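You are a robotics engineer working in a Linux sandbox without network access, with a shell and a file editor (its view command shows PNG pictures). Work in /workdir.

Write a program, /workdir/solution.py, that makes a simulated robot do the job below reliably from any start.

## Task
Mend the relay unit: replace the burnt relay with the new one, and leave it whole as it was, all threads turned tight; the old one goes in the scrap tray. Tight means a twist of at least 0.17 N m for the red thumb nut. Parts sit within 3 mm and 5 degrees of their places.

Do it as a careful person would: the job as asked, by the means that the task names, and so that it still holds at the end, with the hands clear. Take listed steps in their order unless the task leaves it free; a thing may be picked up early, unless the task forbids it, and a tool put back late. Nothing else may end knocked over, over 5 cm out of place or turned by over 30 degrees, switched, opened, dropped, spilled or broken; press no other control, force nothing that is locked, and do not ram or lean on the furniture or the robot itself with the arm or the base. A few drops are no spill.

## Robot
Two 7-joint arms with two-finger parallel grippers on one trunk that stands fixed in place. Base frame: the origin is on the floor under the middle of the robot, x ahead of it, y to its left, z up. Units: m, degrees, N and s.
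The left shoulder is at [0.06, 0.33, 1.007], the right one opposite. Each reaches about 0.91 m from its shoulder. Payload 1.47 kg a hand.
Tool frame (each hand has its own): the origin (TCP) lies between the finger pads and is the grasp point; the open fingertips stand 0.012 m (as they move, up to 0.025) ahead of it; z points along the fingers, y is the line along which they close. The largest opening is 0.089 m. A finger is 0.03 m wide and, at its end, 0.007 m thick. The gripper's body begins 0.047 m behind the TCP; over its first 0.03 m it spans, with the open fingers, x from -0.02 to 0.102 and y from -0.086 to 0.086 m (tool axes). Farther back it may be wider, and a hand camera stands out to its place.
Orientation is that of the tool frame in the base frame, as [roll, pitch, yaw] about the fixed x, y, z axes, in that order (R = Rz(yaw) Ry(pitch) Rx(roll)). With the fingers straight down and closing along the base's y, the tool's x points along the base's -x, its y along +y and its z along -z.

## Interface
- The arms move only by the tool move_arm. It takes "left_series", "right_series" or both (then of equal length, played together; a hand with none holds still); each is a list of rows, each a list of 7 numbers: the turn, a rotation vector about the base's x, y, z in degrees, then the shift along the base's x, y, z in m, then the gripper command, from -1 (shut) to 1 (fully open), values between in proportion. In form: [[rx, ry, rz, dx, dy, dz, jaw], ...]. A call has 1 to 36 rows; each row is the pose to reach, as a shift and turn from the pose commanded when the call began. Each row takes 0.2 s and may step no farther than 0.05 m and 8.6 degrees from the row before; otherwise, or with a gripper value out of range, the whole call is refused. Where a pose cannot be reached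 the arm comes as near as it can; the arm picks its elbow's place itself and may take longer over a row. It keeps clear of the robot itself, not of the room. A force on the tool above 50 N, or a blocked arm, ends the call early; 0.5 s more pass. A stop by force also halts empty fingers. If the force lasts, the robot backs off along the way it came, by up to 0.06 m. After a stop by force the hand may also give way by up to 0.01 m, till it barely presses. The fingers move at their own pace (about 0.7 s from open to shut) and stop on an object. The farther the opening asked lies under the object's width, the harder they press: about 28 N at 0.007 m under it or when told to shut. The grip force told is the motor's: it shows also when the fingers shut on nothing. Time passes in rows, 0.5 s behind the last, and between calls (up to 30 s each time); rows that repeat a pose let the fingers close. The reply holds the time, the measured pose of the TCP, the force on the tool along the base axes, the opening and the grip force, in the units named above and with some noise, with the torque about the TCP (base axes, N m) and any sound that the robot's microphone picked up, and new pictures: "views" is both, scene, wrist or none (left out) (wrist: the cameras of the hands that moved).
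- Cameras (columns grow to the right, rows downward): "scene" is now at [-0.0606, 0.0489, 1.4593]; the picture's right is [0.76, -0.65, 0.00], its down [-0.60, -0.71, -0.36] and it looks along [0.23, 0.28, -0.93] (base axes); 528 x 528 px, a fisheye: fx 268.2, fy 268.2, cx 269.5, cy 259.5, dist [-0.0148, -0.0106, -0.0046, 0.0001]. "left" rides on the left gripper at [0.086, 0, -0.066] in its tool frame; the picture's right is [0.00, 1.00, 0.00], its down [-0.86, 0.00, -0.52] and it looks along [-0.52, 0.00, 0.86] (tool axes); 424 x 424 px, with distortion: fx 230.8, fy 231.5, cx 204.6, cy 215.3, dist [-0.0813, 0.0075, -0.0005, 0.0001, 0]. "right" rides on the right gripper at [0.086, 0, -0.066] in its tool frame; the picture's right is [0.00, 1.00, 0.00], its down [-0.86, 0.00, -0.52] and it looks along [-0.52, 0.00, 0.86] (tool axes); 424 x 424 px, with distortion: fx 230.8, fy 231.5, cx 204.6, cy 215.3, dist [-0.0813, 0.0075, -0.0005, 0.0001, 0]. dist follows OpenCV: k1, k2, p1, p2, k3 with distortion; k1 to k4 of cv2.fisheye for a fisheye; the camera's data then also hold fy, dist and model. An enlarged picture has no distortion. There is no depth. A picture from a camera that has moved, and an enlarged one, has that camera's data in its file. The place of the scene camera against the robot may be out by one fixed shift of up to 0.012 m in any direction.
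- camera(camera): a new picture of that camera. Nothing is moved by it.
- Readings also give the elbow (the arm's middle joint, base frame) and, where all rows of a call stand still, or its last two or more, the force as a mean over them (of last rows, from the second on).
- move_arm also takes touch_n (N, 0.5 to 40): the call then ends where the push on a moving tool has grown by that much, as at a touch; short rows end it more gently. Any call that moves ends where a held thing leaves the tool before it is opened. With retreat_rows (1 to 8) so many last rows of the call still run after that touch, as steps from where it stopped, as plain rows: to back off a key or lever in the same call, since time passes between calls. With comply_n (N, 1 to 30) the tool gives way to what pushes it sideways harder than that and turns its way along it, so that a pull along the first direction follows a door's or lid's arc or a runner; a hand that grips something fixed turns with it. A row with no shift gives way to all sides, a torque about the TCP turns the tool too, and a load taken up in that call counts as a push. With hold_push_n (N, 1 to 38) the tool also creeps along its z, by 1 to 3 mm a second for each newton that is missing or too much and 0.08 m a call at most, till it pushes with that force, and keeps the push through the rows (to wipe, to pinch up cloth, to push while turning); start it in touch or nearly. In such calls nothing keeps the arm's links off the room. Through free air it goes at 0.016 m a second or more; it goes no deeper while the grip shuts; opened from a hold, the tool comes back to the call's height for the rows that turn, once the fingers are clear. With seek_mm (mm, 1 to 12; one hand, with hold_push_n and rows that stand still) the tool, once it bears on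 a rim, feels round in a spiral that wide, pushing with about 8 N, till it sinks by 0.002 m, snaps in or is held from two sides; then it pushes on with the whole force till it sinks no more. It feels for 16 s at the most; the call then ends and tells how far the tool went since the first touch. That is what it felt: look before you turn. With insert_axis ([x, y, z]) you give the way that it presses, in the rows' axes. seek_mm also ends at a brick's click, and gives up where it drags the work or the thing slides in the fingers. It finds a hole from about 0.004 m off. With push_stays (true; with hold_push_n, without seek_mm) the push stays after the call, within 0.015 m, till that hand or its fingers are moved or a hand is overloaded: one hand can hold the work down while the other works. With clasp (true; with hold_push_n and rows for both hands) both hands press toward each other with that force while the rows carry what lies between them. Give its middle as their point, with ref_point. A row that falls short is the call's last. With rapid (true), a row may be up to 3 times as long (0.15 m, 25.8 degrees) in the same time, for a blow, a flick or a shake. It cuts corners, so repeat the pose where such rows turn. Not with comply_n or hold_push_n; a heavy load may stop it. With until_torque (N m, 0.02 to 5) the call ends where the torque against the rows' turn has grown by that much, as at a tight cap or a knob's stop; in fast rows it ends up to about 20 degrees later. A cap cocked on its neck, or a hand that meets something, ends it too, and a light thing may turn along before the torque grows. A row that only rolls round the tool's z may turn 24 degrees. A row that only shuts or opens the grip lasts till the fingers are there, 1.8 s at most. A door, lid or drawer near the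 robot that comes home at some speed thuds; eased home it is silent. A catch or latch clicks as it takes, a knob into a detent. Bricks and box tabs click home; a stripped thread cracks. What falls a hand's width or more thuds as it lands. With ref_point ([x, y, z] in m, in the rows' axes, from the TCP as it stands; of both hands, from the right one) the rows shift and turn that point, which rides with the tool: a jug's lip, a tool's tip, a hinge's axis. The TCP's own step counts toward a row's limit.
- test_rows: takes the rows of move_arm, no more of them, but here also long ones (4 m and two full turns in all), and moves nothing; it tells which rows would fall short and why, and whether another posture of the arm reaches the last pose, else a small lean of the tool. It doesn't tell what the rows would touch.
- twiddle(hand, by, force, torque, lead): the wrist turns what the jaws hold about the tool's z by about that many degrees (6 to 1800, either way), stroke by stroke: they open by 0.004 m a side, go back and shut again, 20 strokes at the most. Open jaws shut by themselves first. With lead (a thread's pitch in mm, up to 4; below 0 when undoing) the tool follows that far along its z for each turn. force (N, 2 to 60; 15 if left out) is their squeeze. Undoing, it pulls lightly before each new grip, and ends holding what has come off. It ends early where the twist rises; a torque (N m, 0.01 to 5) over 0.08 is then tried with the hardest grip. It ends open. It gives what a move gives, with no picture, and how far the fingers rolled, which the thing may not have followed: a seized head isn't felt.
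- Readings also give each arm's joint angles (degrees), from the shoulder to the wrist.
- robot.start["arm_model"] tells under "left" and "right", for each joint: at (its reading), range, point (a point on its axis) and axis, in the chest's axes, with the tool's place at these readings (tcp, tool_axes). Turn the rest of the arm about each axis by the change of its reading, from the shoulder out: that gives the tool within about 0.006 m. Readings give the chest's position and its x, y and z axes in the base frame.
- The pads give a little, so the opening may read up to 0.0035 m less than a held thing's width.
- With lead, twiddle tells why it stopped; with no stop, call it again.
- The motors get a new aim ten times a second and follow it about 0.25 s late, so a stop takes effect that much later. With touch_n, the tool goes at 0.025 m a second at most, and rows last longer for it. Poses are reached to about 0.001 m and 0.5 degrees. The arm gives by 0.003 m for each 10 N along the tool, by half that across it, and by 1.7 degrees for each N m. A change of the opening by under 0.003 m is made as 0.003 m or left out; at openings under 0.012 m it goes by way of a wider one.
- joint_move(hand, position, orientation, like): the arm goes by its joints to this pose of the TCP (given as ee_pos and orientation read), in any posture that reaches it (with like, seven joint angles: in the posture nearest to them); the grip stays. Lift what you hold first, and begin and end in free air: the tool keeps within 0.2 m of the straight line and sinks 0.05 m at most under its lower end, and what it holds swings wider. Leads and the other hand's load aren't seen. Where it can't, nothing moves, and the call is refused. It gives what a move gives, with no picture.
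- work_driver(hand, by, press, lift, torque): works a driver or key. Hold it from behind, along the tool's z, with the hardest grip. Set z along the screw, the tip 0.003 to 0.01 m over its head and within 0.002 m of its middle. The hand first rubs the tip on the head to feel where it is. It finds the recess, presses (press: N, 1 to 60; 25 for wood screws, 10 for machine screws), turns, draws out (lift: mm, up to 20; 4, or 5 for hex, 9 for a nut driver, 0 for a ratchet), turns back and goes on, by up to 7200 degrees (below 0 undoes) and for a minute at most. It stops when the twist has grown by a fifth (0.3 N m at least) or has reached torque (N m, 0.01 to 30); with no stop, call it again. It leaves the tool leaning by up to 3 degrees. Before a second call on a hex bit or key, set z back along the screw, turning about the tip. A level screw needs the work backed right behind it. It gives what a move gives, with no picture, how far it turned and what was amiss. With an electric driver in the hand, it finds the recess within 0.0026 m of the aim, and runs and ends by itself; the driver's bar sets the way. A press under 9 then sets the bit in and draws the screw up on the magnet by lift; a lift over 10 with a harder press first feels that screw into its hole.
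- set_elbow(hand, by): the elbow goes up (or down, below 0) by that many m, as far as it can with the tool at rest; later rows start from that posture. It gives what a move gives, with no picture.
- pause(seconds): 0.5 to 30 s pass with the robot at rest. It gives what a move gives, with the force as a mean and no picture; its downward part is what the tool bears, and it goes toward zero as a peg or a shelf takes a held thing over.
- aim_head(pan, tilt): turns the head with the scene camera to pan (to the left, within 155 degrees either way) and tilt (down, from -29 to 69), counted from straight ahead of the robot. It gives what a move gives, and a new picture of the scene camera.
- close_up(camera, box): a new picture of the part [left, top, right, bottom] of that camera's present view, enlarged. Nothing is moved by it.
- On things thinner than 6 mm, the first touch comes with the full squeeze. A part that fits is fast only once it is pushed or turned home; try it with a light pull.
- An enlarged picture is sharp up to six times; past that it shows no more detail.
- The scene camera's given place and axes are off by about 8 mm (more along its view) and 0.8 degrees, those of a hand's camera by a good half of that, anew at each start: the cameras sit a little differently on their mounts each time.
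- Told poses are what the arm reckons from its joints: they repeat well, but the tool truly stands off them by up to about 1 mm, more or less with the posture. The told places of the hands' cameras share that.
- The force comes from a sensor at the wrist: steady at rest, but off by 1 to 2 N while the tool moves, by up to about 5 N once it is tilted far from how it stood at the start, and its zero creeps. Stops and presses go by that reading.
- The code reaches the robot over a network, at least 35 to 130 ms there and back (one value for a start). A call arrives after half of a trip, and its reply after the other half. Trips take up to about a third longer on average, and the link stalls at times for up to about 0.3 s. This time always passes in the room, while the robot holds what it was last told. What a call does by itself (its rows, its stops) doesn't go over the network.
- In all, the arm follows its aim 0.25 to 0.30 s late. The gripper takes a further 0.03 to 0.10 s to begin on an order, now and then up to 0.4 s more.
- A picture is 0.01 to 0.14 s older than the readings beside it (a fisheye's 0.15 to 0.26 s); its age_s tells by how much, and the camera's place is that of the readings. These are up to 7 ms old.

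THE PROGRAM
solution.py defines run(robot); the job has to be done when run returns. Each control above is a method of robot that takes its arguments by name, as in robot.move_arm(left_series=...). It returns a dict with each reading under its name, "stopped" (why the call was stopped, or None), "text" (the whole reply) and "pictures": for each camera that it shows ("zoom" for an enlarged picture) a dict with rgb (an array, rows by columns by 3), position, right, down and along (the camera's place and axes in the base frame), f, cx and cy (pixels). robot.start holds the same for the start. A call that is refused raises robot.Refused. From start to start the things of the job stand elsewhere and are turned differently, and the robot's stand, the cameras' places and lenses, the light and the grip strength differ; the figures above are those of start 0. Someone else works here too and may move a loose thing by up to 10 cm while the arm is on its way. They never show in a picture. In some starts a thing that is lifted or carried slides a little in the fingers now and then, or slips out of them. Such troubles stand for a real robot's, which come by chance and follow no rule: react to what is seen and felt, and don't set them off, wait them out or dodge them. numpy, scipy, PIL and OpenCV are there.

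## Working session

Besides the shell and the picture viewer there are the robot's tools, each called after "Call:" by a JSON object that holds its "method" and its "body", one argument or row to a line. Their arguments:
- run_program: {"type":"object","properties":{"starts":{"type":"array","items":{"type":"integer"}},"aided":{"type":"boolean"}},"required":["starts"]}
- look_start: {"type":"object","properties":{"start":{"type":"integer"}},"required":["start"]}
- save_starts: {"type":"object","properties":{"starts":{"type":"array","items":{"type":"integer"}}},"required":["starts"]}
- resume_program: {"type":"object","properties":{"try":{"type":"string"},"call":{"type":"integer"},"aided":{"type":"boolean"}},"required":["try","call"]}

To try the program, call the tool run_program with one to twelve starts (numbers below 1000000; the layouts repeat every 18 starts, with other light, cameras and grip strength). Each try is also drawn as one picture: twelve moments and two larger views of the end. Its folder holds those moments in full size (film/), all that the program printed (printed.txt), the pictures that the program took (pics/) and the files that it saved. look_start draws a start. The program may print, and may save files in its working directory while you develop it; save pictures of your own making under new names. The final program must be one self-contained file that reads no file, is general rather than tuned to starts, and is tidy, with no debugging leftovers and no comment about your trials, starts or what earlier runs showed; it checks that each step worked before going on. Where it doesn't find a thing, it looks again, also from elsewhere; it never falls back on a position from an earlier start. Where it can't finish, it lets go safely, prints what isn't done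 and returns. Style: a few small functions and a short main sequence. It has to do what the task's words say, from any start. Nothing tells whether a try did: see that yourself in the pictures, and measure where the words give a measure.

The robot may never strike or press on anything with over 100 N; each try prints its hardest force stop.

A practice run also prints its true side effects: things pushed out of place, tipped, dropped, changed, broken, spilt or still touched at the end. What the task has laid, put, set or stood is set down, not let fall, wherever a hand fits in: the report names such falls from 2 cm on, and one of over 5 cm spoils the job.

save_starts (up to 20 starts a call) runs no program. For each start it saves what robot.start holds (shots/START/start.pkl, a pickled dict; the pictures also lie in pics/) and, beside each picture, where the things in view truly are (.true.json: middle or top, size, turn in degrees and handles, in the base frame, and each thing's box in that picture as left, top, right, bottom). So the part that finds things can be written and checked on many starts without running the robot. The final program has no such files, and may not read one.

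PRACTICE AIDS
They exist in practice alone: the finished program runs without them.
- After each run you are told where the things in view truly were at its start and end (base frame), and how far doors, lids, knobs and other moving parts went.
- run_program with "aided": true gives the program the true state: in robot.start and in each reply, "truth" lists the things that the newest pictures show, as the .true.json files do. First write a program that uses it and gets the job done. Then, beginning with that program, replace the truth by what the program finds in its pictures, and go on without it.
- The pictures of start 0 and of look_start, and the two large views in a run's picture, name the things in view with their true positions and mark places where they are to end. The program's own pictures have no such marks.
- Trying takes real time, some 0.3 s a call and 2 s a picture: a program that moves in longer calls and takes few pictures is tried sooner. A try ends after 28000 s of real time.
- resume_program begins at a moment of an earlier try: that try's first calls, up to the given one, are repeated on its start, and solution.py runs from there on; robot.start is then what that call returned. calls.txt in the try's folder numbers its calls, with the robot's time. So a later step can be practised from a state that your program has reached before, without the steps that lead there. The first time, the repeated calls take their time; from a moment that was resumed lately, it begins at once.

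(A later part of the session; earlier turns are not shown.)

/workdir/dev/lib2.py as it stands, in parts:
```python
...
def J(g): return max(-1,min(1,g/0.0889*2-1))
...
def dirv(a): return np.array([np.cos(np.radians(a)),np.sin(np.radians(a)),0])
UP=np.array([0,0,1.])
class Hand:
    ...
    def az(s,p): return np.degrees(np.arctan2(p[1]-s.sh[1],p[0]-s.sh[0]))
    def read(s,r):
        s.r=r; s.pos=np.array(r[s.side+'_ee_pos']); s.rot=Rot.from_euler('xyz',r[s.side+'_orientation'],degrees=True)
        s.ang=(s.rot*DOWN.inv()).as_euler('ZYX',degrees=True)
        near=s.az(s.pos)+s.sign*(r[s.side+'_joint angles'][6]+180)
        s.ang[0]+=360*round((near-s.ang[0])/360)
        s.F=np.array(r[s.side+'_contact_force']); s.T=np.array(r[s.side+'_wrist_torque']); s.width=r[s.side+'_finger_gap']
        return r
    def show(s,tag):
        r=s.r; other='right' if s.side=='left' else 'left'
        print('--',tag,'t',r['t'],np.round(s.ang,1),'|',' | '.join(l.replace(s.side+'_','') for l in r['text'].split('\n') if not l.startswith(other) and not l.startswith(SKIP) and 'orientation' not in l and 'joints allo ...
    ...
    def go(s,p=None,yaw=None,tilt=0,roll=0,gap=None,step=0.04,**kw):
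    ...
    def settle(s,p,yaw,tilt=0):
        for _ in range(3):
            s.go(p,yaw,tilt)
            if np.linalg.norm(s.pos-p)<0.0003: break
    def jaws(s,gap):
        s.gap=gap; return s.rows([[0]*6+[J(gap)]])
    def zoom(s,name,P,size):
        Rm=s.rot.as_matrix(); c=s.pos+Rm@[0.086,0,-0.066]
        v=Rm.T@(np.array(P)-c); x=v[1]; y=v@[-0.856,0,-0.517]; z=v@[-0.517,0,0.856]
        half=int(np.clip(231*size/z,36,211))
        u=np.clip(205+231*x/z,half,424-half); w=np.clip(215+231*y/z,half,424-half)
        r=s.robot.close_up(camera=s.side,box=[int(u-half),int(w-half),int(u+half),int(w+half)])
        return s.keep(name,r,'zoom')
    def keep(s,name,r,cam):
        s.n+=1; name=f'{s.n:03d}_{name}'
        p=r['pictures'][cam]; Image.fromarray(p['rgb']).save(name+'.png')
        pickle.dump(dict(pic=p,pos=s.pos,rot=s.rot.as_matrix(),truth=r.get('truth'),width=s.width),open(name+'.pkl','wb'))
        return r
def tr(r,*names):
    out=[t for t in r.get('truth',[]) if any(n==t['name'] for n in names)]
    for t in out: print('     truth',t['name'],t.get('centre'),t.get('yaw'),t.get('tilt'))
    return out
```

View /workdir/dev/m.png

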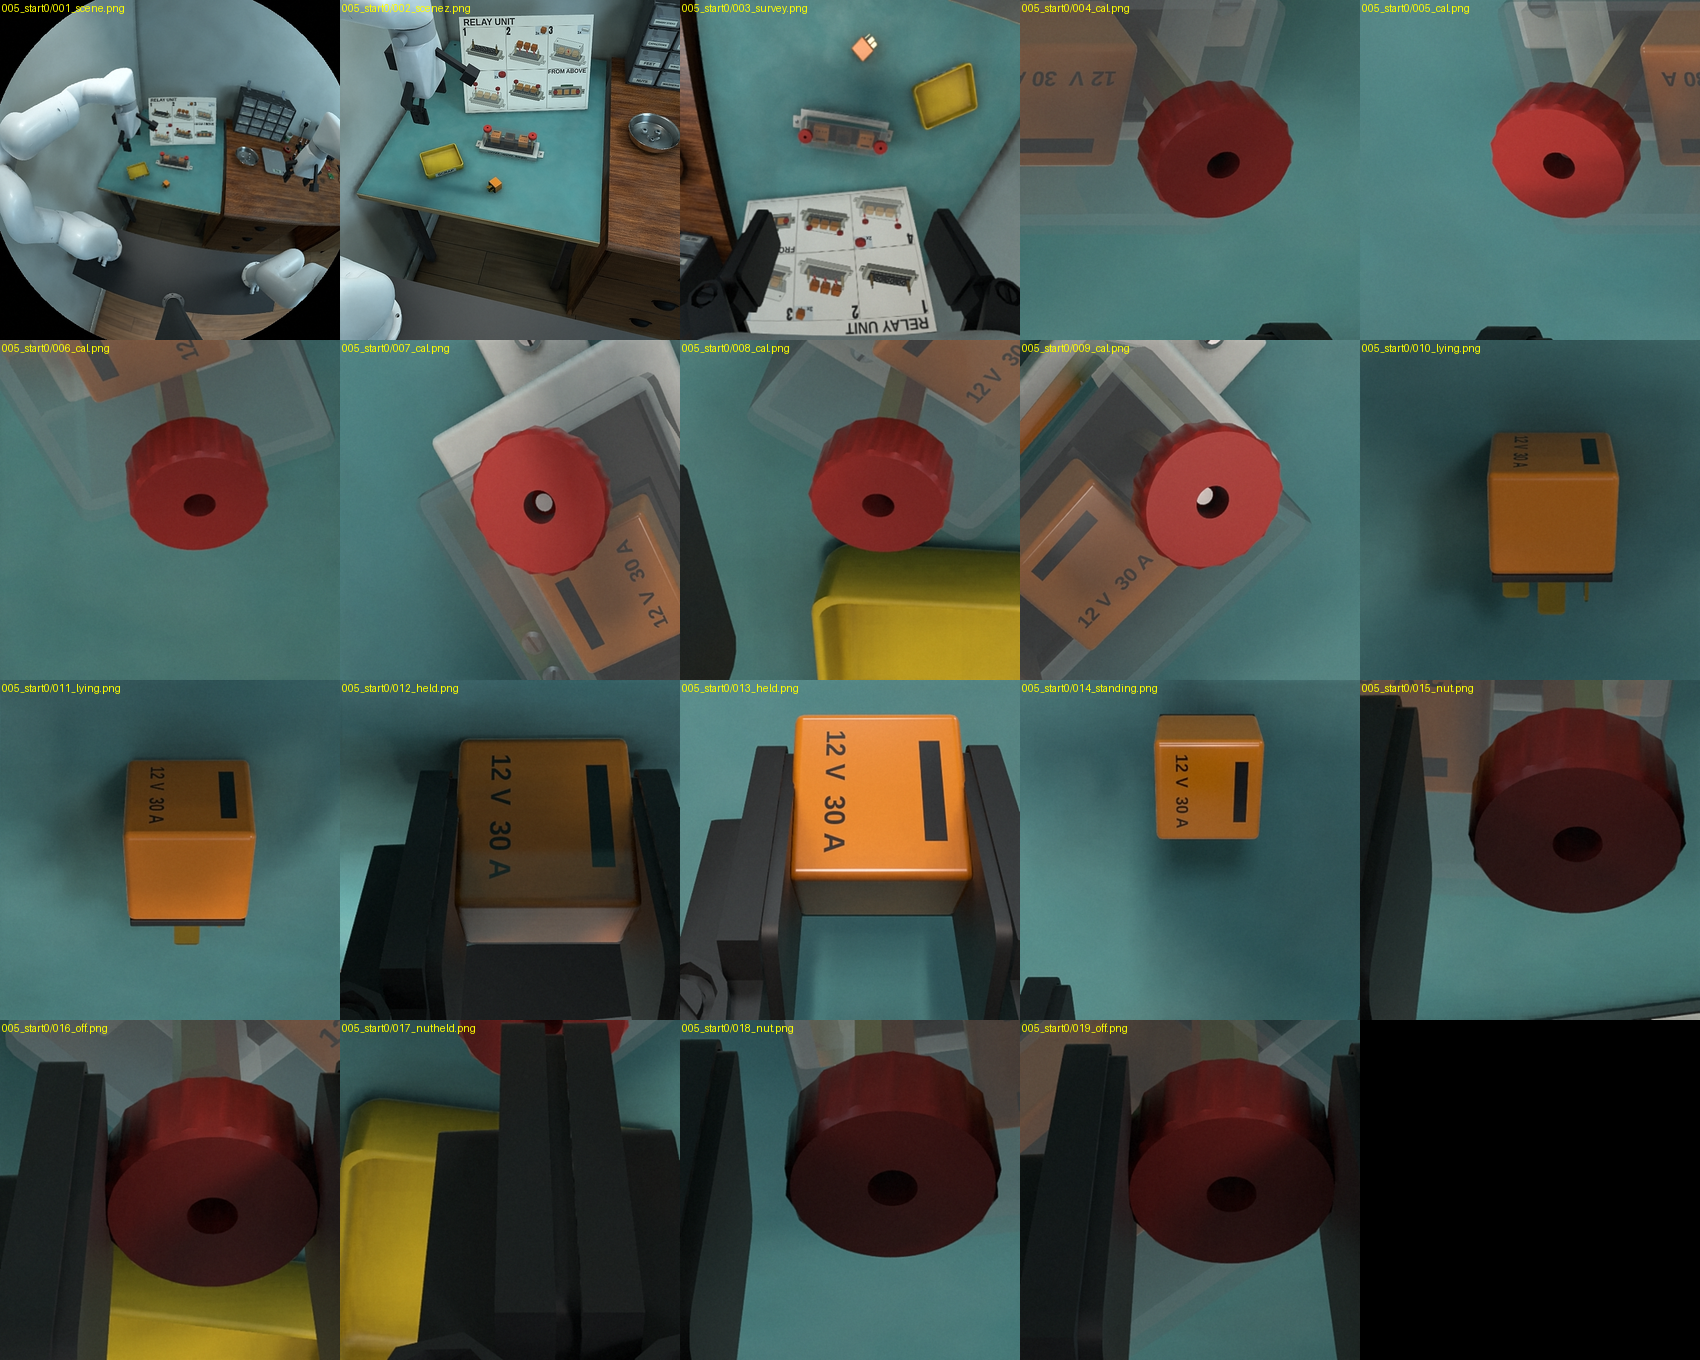

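```bash
cd /workdir; cat > dev/exp4.py <<'EOF'
np.set_printoptions(suppress=True)
def stroke(L,lo,hi,rate=22,back=0.0,**kw):
    y0=L.ang[0]; op=J(0.033)
    rows=[[0,0,0,0,0,0,op]]
    n=int(np.ceil(abs(lo-y0)/23))
    rows+=[[0,0,(lo-y0)*k/n,0,0,back,op] for k in range(1,n+1)]
    rows+=[[0,0,lo-y0,0,0,back,op],[0,0,lo-y0,0,0,back,-1]]
    n=int(np.ceil(abs(hi-lo)/rate))
    rows+=[[0,0,lo-y0+(hi-lo)*k/n,0,0,back,-1] for k in range(1,n+1)]
    L.gap=0
    return L.rows(rows,**kw)
def roll(L,to,rate,**kw):
    d=to-L.ang[0]; n=int(np.ceil(abs(d)/rate))
    return L.rows([[0,0,d*k/n,0,0,0,J(L.gap)] for k in range(1,n+1)],**kw)
def near(r,name,P):
    c=[t for t in r['truth'] if t['name']==name]
    t=min(c,key=lambda t:np.linalg.norm(np.array(t['centre'])[:2]-P[:2])+(t['centre'][2]>0.775)); print('     truth',t['name'],t['centre'],t['yaw'],t['tilt']); return t
def run(robot):
    L=Hand(robot,'left'); R=Hand(robot,'right')
    T=robot.start['truth']
    U=np.array([t for t in T if t['name']=='clear relay cover'][0]['centre'])*[1,1,0]
    tray=np.array([t for t in T if t['name']=='switcher scrap'][0]['top'])
    new=[t for t in T if t['name']=='relay' and t['tilt']>45][0]
    R.go([0.35,-0.35,1.08])
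    L.read(robot.joint_move(hand='left',position=[0.42,0.28,1.06],orientation=[180,0,-90],like=[8,-15,0,120,0,75,-82])); L.show('home')
    r=robot.aim_head(pan=12,tilt=50); L.keep('scene',r,'scene')
    r=robot.close_up(camera='scene',box=[150,150,390,390]); L.keep('scenez',r,'zoom'); tr(r,'relay unit leaflet')
    L.go(U+[-0.04,0,1.06],10); L.keep('survey',robot.camera(camera='left'),'left')
    nuts=[U+[0,0.067,0.821],U+[0,-0.067,0.821]]
    for yaw,z in [(0,0.89),(65,0.89),(130,0.89)]:
        L.go(U+z*UP,yaw)
        for n in nuts: L.zoom('cal',n,0.03)
    for again in range(2):
        P=np.array(new['centre'])-0.006*dirv(new['yaw']); P[2]=0.74; h=new['yaw']+180
        yaw=(new['yaw']-L.az(P))%360+L.az(P)
        L.go(P+0.89*UP-0.74*UP,yaw,gap=0.05); r=L.zoom('lying',P+0.014*UP,0.12); new=near(r,'relay',P)
        if np.linalg.norm((np.array(new['centre'])-P)[:2])<0.008: break
    G=P+0.006*dirv(h)+0.0314*UP
    L.go(G+0.1*UP,yaw,-25); L.zoom('lying',P+0.014*UP,0.04)
    L.go(G+0.02*UP,yaw,-25); L.go(G,yaw,-25,touch_n=3); L.jaws(0); L.show('grip'); L.zoom('held',P+0.014*UP,0.04)
    L.go(G+0.09*UP,yaw,-25)
    S=U+[-0.17,-0.08,0.74]
    L.go(S+0.12*UP,115,0); L.go(S+0.07*UP,115,65); L.show('turned'); L.zoom('held',L.pos+L.rot.apply([0,0,0.015]),0.04)
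    L.go(S+0.038*UP,115,65); L.go(S+0.025*UP,115,65,step=0.001,touch_n=1.5); L.show('set')
    L.jaws(0.05); L.go(S+0.09*UP,115,65); L.go(S+0.13*UP,115,0); r=L.zoom('standing',S+0.03*UP,0.05); tr(r,'relay')
    parks=[U+[-0.09,0.06,0.74],U+[-0.09,0.0,0.74]]
    for n,park in zip(nuts,parks):
        lo=L.az(n)+15; hi=135
        L.go(n+0.06*UP,lo,gap=0.036); L.settle(n+0.0145*UP,lo); L.zoom('nut',n,0.025)
        total=0
        for k in range(25):
            z=n[2]+0.0145+0.0008*total/360
            stroke(L,lo,hi,back=z-L.pos[2]); total+=hi-lo
            if total>1900:
                r=L.go(L.pos+0.012*UP,step=0.002,touch_n=5); L.show(f'pull {total:.0f}')
                if not r['stopped']: break
        else: return
        L.zoom('off',n,0.025); L.go(L.pos+0.02*UP); 
        L.go(park+0.12*UP,90); L.go(park+0.045*UP); L.zoom('nutheld',L.pos-0.012*UP,0.025); L.go(park+0.035*UP); L.go(park+0.02*UP,step=0.001,touch_n=1.5); L.show('set')
        if L.width<0.02: return
        L.jaws(0.04); L.go(park+0.14*UP)
    L.go(U+0.88*UP,90,gap=0.07); L.settle(U+0.808*UP,90); L.jaws(0); L.zoom('covergrip',L.pos+[0,-0.05,0],0.05)
    if L.go(U+0.875*UP,90,step=0.015,touch_n=8)['stopped']: L.show('stuck'); return
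    C=U+[-0.10,-0.17,0.74]
    L.go(C+0.135*UP,90); L.zoom('coverheld',L.pos+[0,-0.05,0],0.05);L.go(C+0.055*UP,90); L.go(C+0.04*UP,90,step=0.001,touch_n=2); L.show('set'); L.jaws(0.07); L.go(C+0.14*UP,90); L.zoom('cover',C+0.03*UP,0.1)
    L.go(U+0.88*UP,90,gap=0.045); L.zoom('open',U+0.8*UP,0.1); L.settle(U+0.805*UP,90); L.jaws(0); L.go(U+0.83*UP,90,step=0.003); L.show('pulled'); L.go(U+0.87*UP,90); L.zoom('socket',U+0.775*UP,0.04)
    L.go(tray+0.146*UP,L.az(tray)+20); r=L.zoom('tray',tray,0.12); tray=np.array(near(r,'scrap tray',tray)['centre'])*[1,1,0]+0.744*UP; L.go(tray+0.126*UP)
    L.go(tray+0.05*UP);L.go(tray+0.03*UP,step=0.001,touch_n=1.5); L.jaws(0.045); L.go(tray+0.126*UP); L.zoom('tray',tray,0.09)
    L.go(S+0.15*UP,90,0); r=L.zoom('standing',S+0.03*UP,0.12); t=near(r,'relay',S)
    if t['tilt']>20: return
    S=np.array(t['centre'])*[1,1,0]+0.74*UP; yaw=t['yaw']+180
    L.go(S+0.12*UP,yaw); L.zoom('standing',S+0.03*UP,0.04); L.settle(S+0.042*UP,yaw); L.jaws(0); L.zoom('grip',S+0.03*UP,0.035)
    L.go(S+0.12*UP,yaw); L.go(S+0.12*UP,90); L.zoom('newheld',L.pos-0.012*UP,0.035)
    L.go(U+0.86*UP,90); L.go(U+0.825*UP,90); L.settle(U+0.821*UP,90); r=L.zoom('newheld',L.pos-0.012*UP,0.035); tr(r,'relay')
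    L.go(U+0.80*UP,90,step=0.001,touch_n=3); L.show('touch')
    L.rows([[0]*6+[-1]]*5,hold_push_n=22,seek_mm=3); L.show('seek'); r=L.zoom('in',U+0.8*UP,0.035); tr(r,'relay')
    L.jaws(0.045); L.go(U+0.84*UP,90); L.jaws(0)
    for dy in (0.042,0,0,):
        L.go(U+[0,dy,0.832],90); L.go(U+[0,dy,0.815],90,step=0.001,touch_n=2); L.show('top')
        if dy==0: L.go(U+[0,dy,0.81],90,step=0.001,touch_n=25); L.show('press')
        L.go(U+[0,dy,0.84],90)
    L.go(U+0.88*UP,90,gap=0.07); r=L.zoom('mended',U+0.8*UP,0.1); tr(r,'relay')
    L.go(C+0.16*UP,90); r=L.zoom('cover',C+0.03*UP,0.15); t=near(r,'clear relay cover',C)
    C=np.array(t['centre'])*[1,1,0]+0.74*UP; yaw=t['yaw']+180
    L.go(C+0.12*UP,yaw); L.settle(C+0.048*UP,yaw); L.jaws(0); L.zoom('covergrip',L.pos+[0,-0.05,0],0.05); L.go(C+0.14*UP,90); L.zoom('coverheld',L.pos+[0,-0.05,0],0.05)
    L.go(U+0.88*UP,90); L.go(U+0.825*UP,90,step=0.002,touch_n=2); L.show('cover mid'); L.zoom('coverdown',L.pos+[0,-0.05,0],0.05)
    L.go(U+0.80*UP,90,step=0.001,touch_n=3); L.show('cover down');  L.jaws(0.07); L.go(U+0.88*UP,90); r=L.zoom('covered',U+0.8*UP,0.1); tr(r,'clear relay cover')
    for i,(n,park) in enumerate(zip(nuts,parks)):
        L.go(park+0.14*UP,90,gap=0.04); r=L.zoom('parked',park,0.12); park=np.array(near(r,'red thumb nut',park)['centre'])*[1,1,0]+0.74*UP
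        L.go(park+0.08*UP,90); L.zoom('parked',park+0.014*UP,0.03); L.settle(park+0.0285*UP,90); L.jaws(0); L.zoom('nutgrip',L.pos-0.012*UP,0.025); L.go(park+0.125*UP,90)
        lo=L.az(n)+15; hi=135
        L.go(n+0.045*UP,hi); L.settle(n+0.03*UP,hi); L.zoom('nutheld',L.pos-0.012*UP,0.025)
        if L.width<0.02: return
        L.go(n+0.01*UP,hi,step=0.001,touch_n=2); L.show('on stud'); r=L.zoom('nuton',L.pos-0.012*UP,0.025); tr(r,'red thumb nut')
        roll(L,lo,15,hold_push_n=4); L.show('first'); total=hi-lo
        for k in range(30):
            L.jaws(0.033); roll(L,hi,23); L.jaws(0)
            slow=total>1700
            r=roll(L,lo,(6 if i else 4) if slow else 22,until_torque=0.1 if i==0 else 0.22,**({'hold_push_n':3} if k<2 else {})); total+=hi-L.ang[0]; L.show(f'do {total:.0f}')
            if r['stopped']: break
            if k>=2: L.jaws(0.033); L.go(L.pos-0.0003*UP)
            if k==2: tr(L.zoom('nuton',L.pos-0.012*UP,0.025),'red thumb nut')
        if i==0:
            for k in range(8):
                roll(L,L.ang[0]-1.5,2); L.show('more')
                if abs(L.T[2])>0.27: break
        L.jaws(0.036); L.go(yaw=60)
        L.read(robot.twiddle(hand='left',by=60,lead=0.8,torque=0.25)); L.show('twiddle')
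        L.gap=0.04; L.go(n+0.06*UP,90); tr(L.zoom('done',n,0.03),'red thumb nut')
EOF
cat dev/lib2.py dev/exp4.py > solution.py
```

```text
(no output)
```

Call:
{"method": "run_program", "body": {
  "starts": [0,2,14,15],
  "aided": true
}}

```text
start 0: the program ran to its end; ended at 565 s after 350 calls; force stops 1, the hardest at 50 N; side effects: none; picture: runs/006_start0/film.png
truly, at the start (base frame, m): clear relay cover middle [0.6, 0.15, 0.783], turned -90.0 degrees; relay middle [0.6, 0.192, 0.782], turned -90.0 degrees; relay middle [0.448, 0.162, 0.754], turned 144.0 degrees; relay middle [0.6, 0.108, 0.782], turned -90.0 degrees; red thumb nut middle [0.6, 0.217, 0.814], turned -90.0 degrees; red thumb nut middle [0.6, 0.083, 0.814], turned -90.0 degrees; burnt relay middle [0.6, 0.15, 0.782], turned -90.0 degrees; switcher scrap top [0.502, 0.334, 0.744], turned -55.0 degrees; scrap tray middle [0.502, 0.334, 0.751], turned -55.0 degrees
truly, at the end (base frame, m): clear relay cover middle [0.6, 0.15, 0.784], turned -90.0 degrees; relay middle [0.6, 0.192, 0.782], turned -90.0 degrees; relay middle [0.6, 0.15, 0.782], turned -90.0 degrees; relay middle [0.6, 0.108, 0.782], turned -90.0 degrees; red thumb nut middle [0.6, 0.217, 0.816], turned -81.0 degrees; red thumb nut middle [0.6, 0.083, 0.814], turned 64.0 degrees; burnt relay middle [0.502, 0.334, 0.762], turned -160.0 degrees; switcher scrap top [0.502, 0.334, 0.744], turned -55.0 degrees; relay unit leaflet middle [0.871, 0.153, 0.873], turned -74.0 degrees; scrap tray middle [0.502, 0.334, 0.751], turned -55.0 degrees; nut middle [0.738, -0.25, 0.778], turned -80.0 degrees; wing nut middle [0.702, -0.27, 0.784], turned -90.0 degrees; steel parts dish middle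 [0.72, -0.27, 0.781], turned -90.0 degrees; nut middle [0.74, -0.29, 0.778], turned -50.0 degrees
truly, parts that move: top left desk drawer slides from 0 (shut) to 330 (open) mm: 0 at the start, 0 to 0 on the way, 0 at the end
at 50 N
-- do 1303 t 508.1 [-9.5 -0.1  0. ] | ee_pos: [0.6001, 0.0831, 0.8331] | contact_force: [-0.2, 1.3, -0.3] | wrist_torque: [-0.25, 0.0, -0.01] | finger_gap: 0.024 | grasp_force: 28.2 | joint angles: [-5.7, 38.1, 37.5, 94.9, -26.9, 56.3, -148.4] | elbow: [0.2759, 0.3188, 1.2121] | stops so far: 1, the hardest at 50 N
-- do 1448 t 515.8 [-9.8  0.3 -0.1] | ee_pos: [0.6005, 0.0833, 0.8327] | contact_force: [-0.4, 0.1, 0.4] | wrist_torque: [0.13, -0.06, -0.03] | finger_gap: 0.024 | grasp_force: 28.1 | joint angles: [-5.7, 38.4, 37.6, 94.3, -26.7, 56.8, -148.9] | elbow: [0.2771, 0.3189, 1.211] | stops so far: 1, the hardest at 50 N
-- do 1592 t 523.5 [-9.5 -0.2  0.2] | ee_pos: [0.6003, 0.0832, 0.832] | contact_force: [1.8, -1.3, -0.4] | wrist_torque: [0.13, 0.09, -0.02] | finger_gap: 0.024 | grasp_force: 28.2 | joint angles: [-5.5, 38.1, 37.3, 94.9, -27.1, 56.1, -148.2] | elbow: [0.276, 0.3191, 1.212] | stops so far: 1, the hardest at 50 N
-- do 1737 t 531.3 [-10.   -0.1   0. ] | ee_pos: [0.6001, 0.0832, 0.8322] | contact_force: [-0.5, 0.0, 0.3] | wrist_torque: [0.18, 0.08, -0.03] | finger_gap: 0.024 | grasp_force: 27.6 | joint angles: [-5.7, 38.2, 37.6, 94.9, -27.0, 56.2, -148.8] | elbow: [0.2759, 0.32, 1.2119] | stops so far: 1, the hardest at 50 N
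-- do 1882 t 542.5 [-9.9  0.1  0. ] | ee_pos: [0.6004, 0.0832, 0.8317] | contact_force: [-1.4, 1.4, 0.5] | wrist_torque: [-0.1, -0.05, -0.01] | finger_gap: 0.024 | grasp_force: 27.4 | joint angles: [-5.7, 38.4, 37.5, 94.5, -27.0, 56.5, -148.8] | elbow: [0.2769, 0.3189, 1.2108] | stops so far: 1, the hardest at 50 N
-- do 1962 t 553.9 [55.5 -0.1 -0. ] | ee_pos: [0.6, 0.0829, 0.8318] | contact_force: [0.0, -0.1, 0.0] | wrist_torque: [0.03, -0.01, -0.12] | finger_gap: 0.024 | grasp_force: 27.3 | joint angles: [3.5, 34.8, 25.6, 95.3, -17.9, 54.0, -88.8] | elbow: [0.2639, 0.295, 1.2201] | stops so far: 1, the hardest at 50 N | stopped in row 15 (left hand): the torque grew by the amount asked; the commanded pose is now the measured one
-- twiddle t 562.1 [0.1 0.  0.1] | ee_pos: [0.5997, 0.083, 0.8318] | contact_force: [0.1, -0.1, -0.1] | mean force: [0.09, -0.16, -0.34] | wrist_torque: [0.02, 0.01, -0.01] | finger_gap: 0.0373 | grasp_force: 0.2 | joint angles: [-4.3, 37.6, 35.7, 94.9, -25.6, 55.9, -139.5] | elbow: [0.2742, 0.315, 1.213] | stops so far: 1, the hardest at 50 N | fingers rolled: 60.0 | strokes: 1
     truth red thumb nut [0.6, 0.217, 0.816] -81.0 0
     truth red thumb nut [0.6, 0.083, 0.814] 64.0 0

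start 2: the program ran to its end; ended at 241 s after 105 calls; force stops 0; side effects: none; picture: runs/006_start2/film.png
truly, at the start (base frame, m): clear relay cover middle [0.6, 0.1, 0.783], turned -90.0 degrees; relay middle [0.6, 0.142, 0.782], turned -90.0 degrees; relay middle [0.425, -0.01, 0.754], turned 84.0 degrees; relay middle [0.6, 0.058, 0.782], turned -90.0 degrees; red thumb nut middle [0.6, 0.167, 0.814], turned -90.0 degrees; red thumb nut middle [0.6, 0.033, 0.814], turned -90.0 degrees; burnt relay middle [0.6, 0.1, 0.782], turned -90.0 degrees; switcher scrap top [0.527, 0.306, 0.744], turned -68.0 degrees; scrap tray middle [0.527, 0.306, 0.751], turned -68.0 degrees; nut middle [0.738, -0.3, 0.778], turned -80.0 degrees; steel parts dish middle [0.72, -0.32, 0.781], turned -90.0 degrees
truly, at the end (base frame, m): clear relay cover middle [0.602, 0.1, 0.795], turned -90.0 degrees; relay middle [0.6, 0.142, 0.782], turned -90.0 degrees; relay middle [0.438, 0.003, 0.758], turned 115.0 degrees; relay middle [0.6, 0.058, 0.782], turned -90.0 degrees; red thumb nut middle [0.511, 0.158, 0.747], turned -101.0 degrees; red thumb nut middle [0.51, 0.099, 0.747], turned -57.0 degrees; burnt relay middle [0.6, 0.1, 0.782], turned -90.0 degrees; switcher scrap top [0.527, 0.306, 0.744], turned -68.0 degrees; scrap tray middle [0.527, 0.306, 0.751], turned -68.0 degrees; relay unit leaflet middle [0.904, 0.159, 0.873], turned -99.0 degrees; nut middle [0.738, -0.3, 0.778], turned -80.0 degrees; wing nut middle [0.702, -0.32, 0.784], turned -90.0 degrees; steel parts dish middle [0.72, -0.32, 0.781], turned -90.0 degrees
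.5 | joint angles: [26.8, 25.4, -11.4, 103.4, 6.1, 51.7, -32.1] | elbow: [0.2179, 0.2621, 1.2501]
-- set t 137.7 [89.6 -0.2 -0. ] | ee_pos: [0.5101, 0.1599, 0.7689] | contact_force: [0.0, 0.2, 0.3] | wrist_torque: [-0.03, -0.01, 0.0] | finger_gap: 0.025 | grasp_force: 28.3 | joint angles: [23.8, 21.1, -3.1, 126.0, 1.8, 32.9, -70.9] | elbow: [0.202, 0.2699, 1.2609] | stopped in row 9 (left hand): the force on the tool changed by as much as was asked; the commanded pose now lies on the row's line, as far along as the tool got
-- pull 1935 t 209.4 [134.8  -0.1  -0.3] | ee_pos: [0.5993, 0.0338, 0.8392] | contact_force: [-0.5, 1.6, -0.2] | wrist_torque: [-0.01, -0.01, -0.01] | finger_gap: 0.025 | grasp_force: 28.3 | joint angles: [38.9, 36.2, -12.7, 88.7, 8.6, 56.1, -21.5] | elbow: [0.2341, 0.205, 1.2131] | stopped in row 4 (left hand): the force on the tool changed by as much as was asked; the commanded pose now lies on the row's line, as far along as the tool got
-- pull 2083 t 215.5 [135.   0.  -0.] | ee_pos: [0.5993, 0.0337, 0.8404] | contact_force: [-0.9, 1.6, -0.2] | wrist_torque: [0.01, -0.01, 0.02] | finger_gap: 0.025 | grasp_force: 28.1 | joint angles: [37.7, 35.9, -11.3, 88.7, 7.9, 56.2, -21.0] | elbow: [0.2351, 0.2079, 1.214] | stopped in row 4 (left hand): the force on the tool changed by as much as was asked; the commanded pose now lies on the row's line, as far along as the tool got
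-- pull 2232 t 222.2 [134.9   0.1   0.1] | ee_pos: [0.5997, 0.0333, 0.852] | contact_force: [-0.2, 0.3, -0.5] | wrist_torque: [-0.04, -0.03, -0.01] | finger_gap: 0.024 | grasp_force: 28.2 | joint angles: [36.8, 35.0, -10.3, 88.1, 7.1, 57.5, -20.6] | elbow: [0.234, 0.2121, 1.2179]
-- set t 229.5 [90.  -0.2  0.1] | ee_pos: [0.5099, 0.1, 0.7687] | contact_force: [0.0, 0.3, 0.3] | wrist_torque: [-0.06, -0.02, 0.0] | finger_gap: 0.024 | grasp_force: 28.1 | joint angles: [32.1, 24.7, -5.0, 120.3, 3.4, 35.3, -65.3] | elbow: [0.2071, 0.244, 1.2511] | stopped in row 8 (left hand): the force on the tool changed by as much as was asked; the commanded pose now lies on the row's line, as far along as the tool got
-- stuck t 240.9 [90.1 -0.3  0.1] | ee_pos: [0.5997, 0.0998, 0.8735] | contact_force: [0.0, 0.4, -0.3] | wrist_torque: [-0.06, -0.01, 0.0] | finger_gap: 0.0 | grasp_force: 14.9 | joint angles: [28.6, 27.7, -6.5, 95.5, 3.3, 57.2, -68.9] | elbow: [0.2229, 0.2481, 1.2419] | stopped in row 5 (left hand): the held thing left the tool; the commanded pose is now the measured one

start 14: the program ran to its end; ended at 686 s after 410 calls; force stops 0; side effects: none; picture: runs/006_start14/film.png
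truly, at the start (base frame, m): clear relay cover middle [0.6, 0.15, 0.783], turned -90.0 degrees; relay middle [0.6, 0.192, 0.782], turned -90.0 degrees; relay middle [0.409, 0.161, 0.754], turned -67.0 degrees; relay middle [0.6, 0.108, 0.782], turned -90.0 degrees; red thumb nut middle [0.6, 0.217, 0.814], turned -90.0 degrees; red thumb nut middle [0.6, 0.083, 0.814], turned -90.0 degrees; burnt relay middle [0.6, 0.15, 0.782], turned -90.0 degrees; switcher scrap top [0.509, 0.352, 0.744], turned -91.0 degrees; scrap tray middle [0.509, 0.352, 0.751], turned -91.0 degrees
truly, at the end (base frame, m): clear relay cover middle [0.493, -0.02, 0.764], turned -84.0 degrees; relay middle [0.6, 0.192, 0.782], turned -90.0 degrees; relay middle [0.6, 0.15, 0.782], turned -90.0 degrees; relay middle [0.6, 0.108, 0.782], turned -90.0 degrees; red thumb nut middle [0.6, 0.217, 0.814], turned -10.0 degrees; red thumb nut middle [0.6, 0.083, 0.814], turned -78.0 degrees; burnt relay middle [0.508, 0.351, 0.762], turned -157.0 degrees; switcher scrap top [0.509, 0.352, 0.744], turned -91.0 degrees; relay unit leaflet middle [0.894, 0.177, 0.873], turned -87.0 degrees; scrap tray middle [0.509, 0.352, 0.751], turned -91.0 degrees; nut middle [0.738, -0.25, 0.778], turned -80.0 degrees; wing nut middle [0.702, -0.27, 0.784], turned -90.0 degrees; steel parts dish middle [0.72, -0.27, 0.781], turned -90.0 degrees; nut middle [0.74, -0.29, 0.778], turned -50.0 degrees
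truly, parts that move: top left desk drawer slides from 0 (shut) to 330 (open) mm: 0 at the start, 0 to 0 on the way, 0 at the end
, 0.834] | contact_force: [0.1, -0.1, 0.3] | wrist_torque: [0.02, -0.1, 0.02] | finger_gap: 0.0239 | grasp_force: 28.1 | joint angles: [0.6, 35.4, 29.2, 95.2, -20.2, 54.5, -152.4] | elbow: [0.2671, 0.302, 1.219]
-- do 1447 t 619.2 [-10.   -0.1   0.2] | ee_pos: [0.6004, 0.0828, 0.8338] | contact_force: [0.1, 0.2, 0.6] | wrist_torque: [0.04, -0.06, -0.03] | finger_gap: 0.0239 | grasp_force: 28.5 | joint angles: [-0.6, 36.0, 31.0, 95.0, -21.9, 55.1, -151.8] | elbow: [0.2689, 0.305, 1.2181]
-- do 1592 t 626.9 [-10.    0.3  -0.2] | ee_pos: [0.6001, 0.083, 0.8336] | contact_force: [-0.6, -0.1, 0.4] | wrist_torque: [0.01, -0.11, -0.02] | finger_gap: 0.0239 | grasp_force: 28.2 | joint angles: [-0.7, 36.1, 30.9, 94.8, -21.2, 55.3, -152.3] | elbow: [0.2691, 0.306, 1.217]
-- do 1737 t 634.6 [-9.5 -0.2  0.1] | ee_pos: [0.5997, 0.083, 0.8333] | contact_force: [-0.1, 0.5, 0.4] | wrist_torque: [-0.06, -0.07, 0.02] | finger_gap: 0.0239 | grasp_force: 27.8 | joint angles: [-0.2, 35.7, 30.3, 95.3, -21.3, 54.7, -151.6] | elbow: [0.268, 0.304, 1.2188]
-- do 1881 t 645.9 [-9.7  0.1  0. ] | ee_pos: [0.5995, 0.083, 0.8332] | contact_force: [0.1, 0.5, 0.4] | wrist_torque: [-0.03, -0.04, 0.01] | finger_gap: 0.0239 | grasp_force: 27.9 | joint angles: [0.1, 35.7, 30.0, 95.1, -20.9, 54.9, -152.1] | elbow: [0.2678, 0.3032, 1.218]
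-- do 2026 t 657.4 [-9.7 -0.2 -0.1] | ee_pos: [0.5996, 0.083, 0.8328] | contact_force: [-0.3, 0.3, 0.4] | wrist_torque: [0.0, -0.07, 0.01] | finger_gap: 0.0239 | grasp_force: 27.8 | joint angles: [-0.2, 35.7, 30.3, 95.5, -21.1, 54.5, -151.9] | elbow: [0.2679, 0.3041, 1.2191]
-- do 2160 t 668.8 [1.1 0.1 0.1] | ee_pos: [0.6004, 0.0829, 0.8324] | contact_force: [0.3, 1.2, 0.4] | wrist_torque: [-0.07, -0.03, -0.24] | finger_gap: 0.0237 | grasp_force: 27.2 | joint angles: [1.5, 35.5, 28.2, 94.9, -19.7, 54.7, -142.1] | elbow: [0.267, 0.2998, 1.2188] | stopped in row 24 (left hand): the torque grew by the amount asked; the commanded pose is now the measured one
-- twiddle t 683.7 [49.2  0.  -0.1] | ee_pos: [0.6002, 0.0833, 0.8329] | contact_force: [-0.3, -0.1, 0.2] | mean force: [-0.21, 0.16, 0.19] | wrist_torque: [0.01, -0.06, -0.01] | finger_gap: 0.0368 | grasp_force: 0.2 | joint angles: [8.0, 33.6, 20.0, 95.5, -13.5, 53.2, -97.8] | elbow: [0.2591, 0.2842, 1.224] | fingers rolled: 1.0 | strokes: 2 | stopped: the twist at the wrist rose to the torque asked for
     truth red thumb nut [0.6, 0.217, 0.814] -10.0 0
     truth red thumb nut [0.6, 0.083, 0.814] -78.0 0

start 15: the program crashed; ended at 56 s after 39 calls; force stops 0; side effects: none; picture: runs/006_start15/film.png
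truly, at the start (base frame, m): clear relay cover middle [0.65, 0.2, 0.783], turned -90.0 degrees; relay middle [0.65, 0.242, 0.782], turned -90.0 degrees; relay middle [0.517, 0.296, 0.754], turned -112.0 degrees; relay middle [0.65, 0.158, 0.782], turned -90.0 degrees; red thumb nut middle [0.65, 0.267, 0.814], turned -90.0 degrees; red thumb nut middle [0.65, 0.133, 0.814], turned -90.0 degrees; burnt relay middle [0.65, 0.2, 0.782], turned -90.0 degrees; switcher scrap top [0.702, 0.439, 0.744], turned -97.0 degrees; wing nut middle [0.752, -0.22, 0.784], turned -90.0 degrees
truly, at the end (base frame, m): clear relay cover middle [0.65, 0.2, 0.783], turned -90.0 degrees; relay middle [0.65, 0.242, 0.782], turned -90.0 degrees; relay middle [0.65, 0.339, 0.754], turned -157.0 degrees; relay middle [0.65, 0.158, 0.782], turned -90.0 degrees; red thumb nut middle [0.65, 0.267, 0.814], turned -90.0 degrees; red thumb nut middle [0.65, 0.133, 0.814], turned -90.0 degrees; burnt relay middle [0.65, 0.2, 0.782], turned -90.0 degrees; switcher scrap top [0.702, 0.439, 0.744], turned -97.0 degrees; scrap tray middle [0.702, 0.439, 0.751], turned -97.0 degrees; relay unit leaflet middle [0.94, 0.235, 0.873], turned -71.0 degrees
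-- home t 8.0 [90.   0.  -0.1] | ee_pos: [0.4199, 0.2802, 1.0599] | contact_force: [-0.1, 0.1, -0.2] | wrist_torque: [-0.01, -0.01, 0.0] | finger_gap: 0.0889 | grasp_force: 0.0 | joint angles: [8.6, -22.6, -0.5, 123.9, -0.3, 78.6, -81.9] | elbow: [-0.003, 0.3401, 1.2981]
     truth relay [0.517, 0.296, 0.754] -112.0 90
-- grip t 31.6 [248.2 -24.9   0.1] | ee_pos: [0.5206, 0.3073, 0.7714] | contact_force: [-0.2, -0.2, 0.7] | mean force: [-0.19, -0.37, 0.69] | wrist_torque: [0.07, -0.02, 0.0] | finger_gap: 0.0281 | grasp_force: 28.7 | joint angles: [26.6, 30.3, -35.4, 117.2, 45.7, 60.8, 30.0] | elbow: [0.2391, 0.274, 1.2379]
-- turned t 40.7 [114.4  65.2  -0.6] | ee_pos: [0.4802, 0.1195, 0.8106] | contact_force: [0.1, -0.5, -0.3] | wrist_torque: [0.0, 0.01, 0.03] | finger_gap: 0.0 | grasp_force: 22.5 | joint angles: [-42.9, 51.0, 35.9, 141.4, -72.5, -39.8, -15.1] | elbow: [0.2671, 0.481, 1.1578]
-- set t 44.9 [115.5  65.1   0.6] | ee_pos: [0.48, 0.12, 0.7654] | contact_force: [0.1, 0.3, 0.1] | wrist_torque: [-0.01, 0.02, -0.03] | finger_gap: 0.0 | grasp_force: 23.8 | joint angles: [-39.8, 59.2, 31.6, 137.8, -71.1, -40.9, -21.2] | elbow: [0.2881, 0.485, 1.1189]
     truth relay [0.65, 0.242, 0.782] -90.0 0
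     truth relay [0.65, 0.339, 0.754] -157.0 90
     truth relay [0.65, 0.158, 0.782] -90.0 0
Traceback (most recent call last):
  File "solution.py", line 109, in run
    stroke(L,lo,hi,back=z-L.pos[2]); total+=hi-lo
    ~~~~~~^^^^^^^^^^^^^^^^^^^^^^^^^
  File "solution.py", line 67, in stroke
    return L.rows(rows,**kw)
           ~~~~~~^^^^^^^^^^^
  File "solution.py", line 25, in rows
    return s.read(s.robot.move_arm(**{s.side+'_series':[[float(x) for x in w] for w in rows]},**kw))
                  ~~~~~~~~~~~~~~~~^^^^^^^^^^^^^^^^^^^^^^^^^^^^^^^^^^^^^^^^^^^^^^^^^^^^^^^^^^^^^^^^^
Refused: row 2 steps farther than a row can; nothing moved
```

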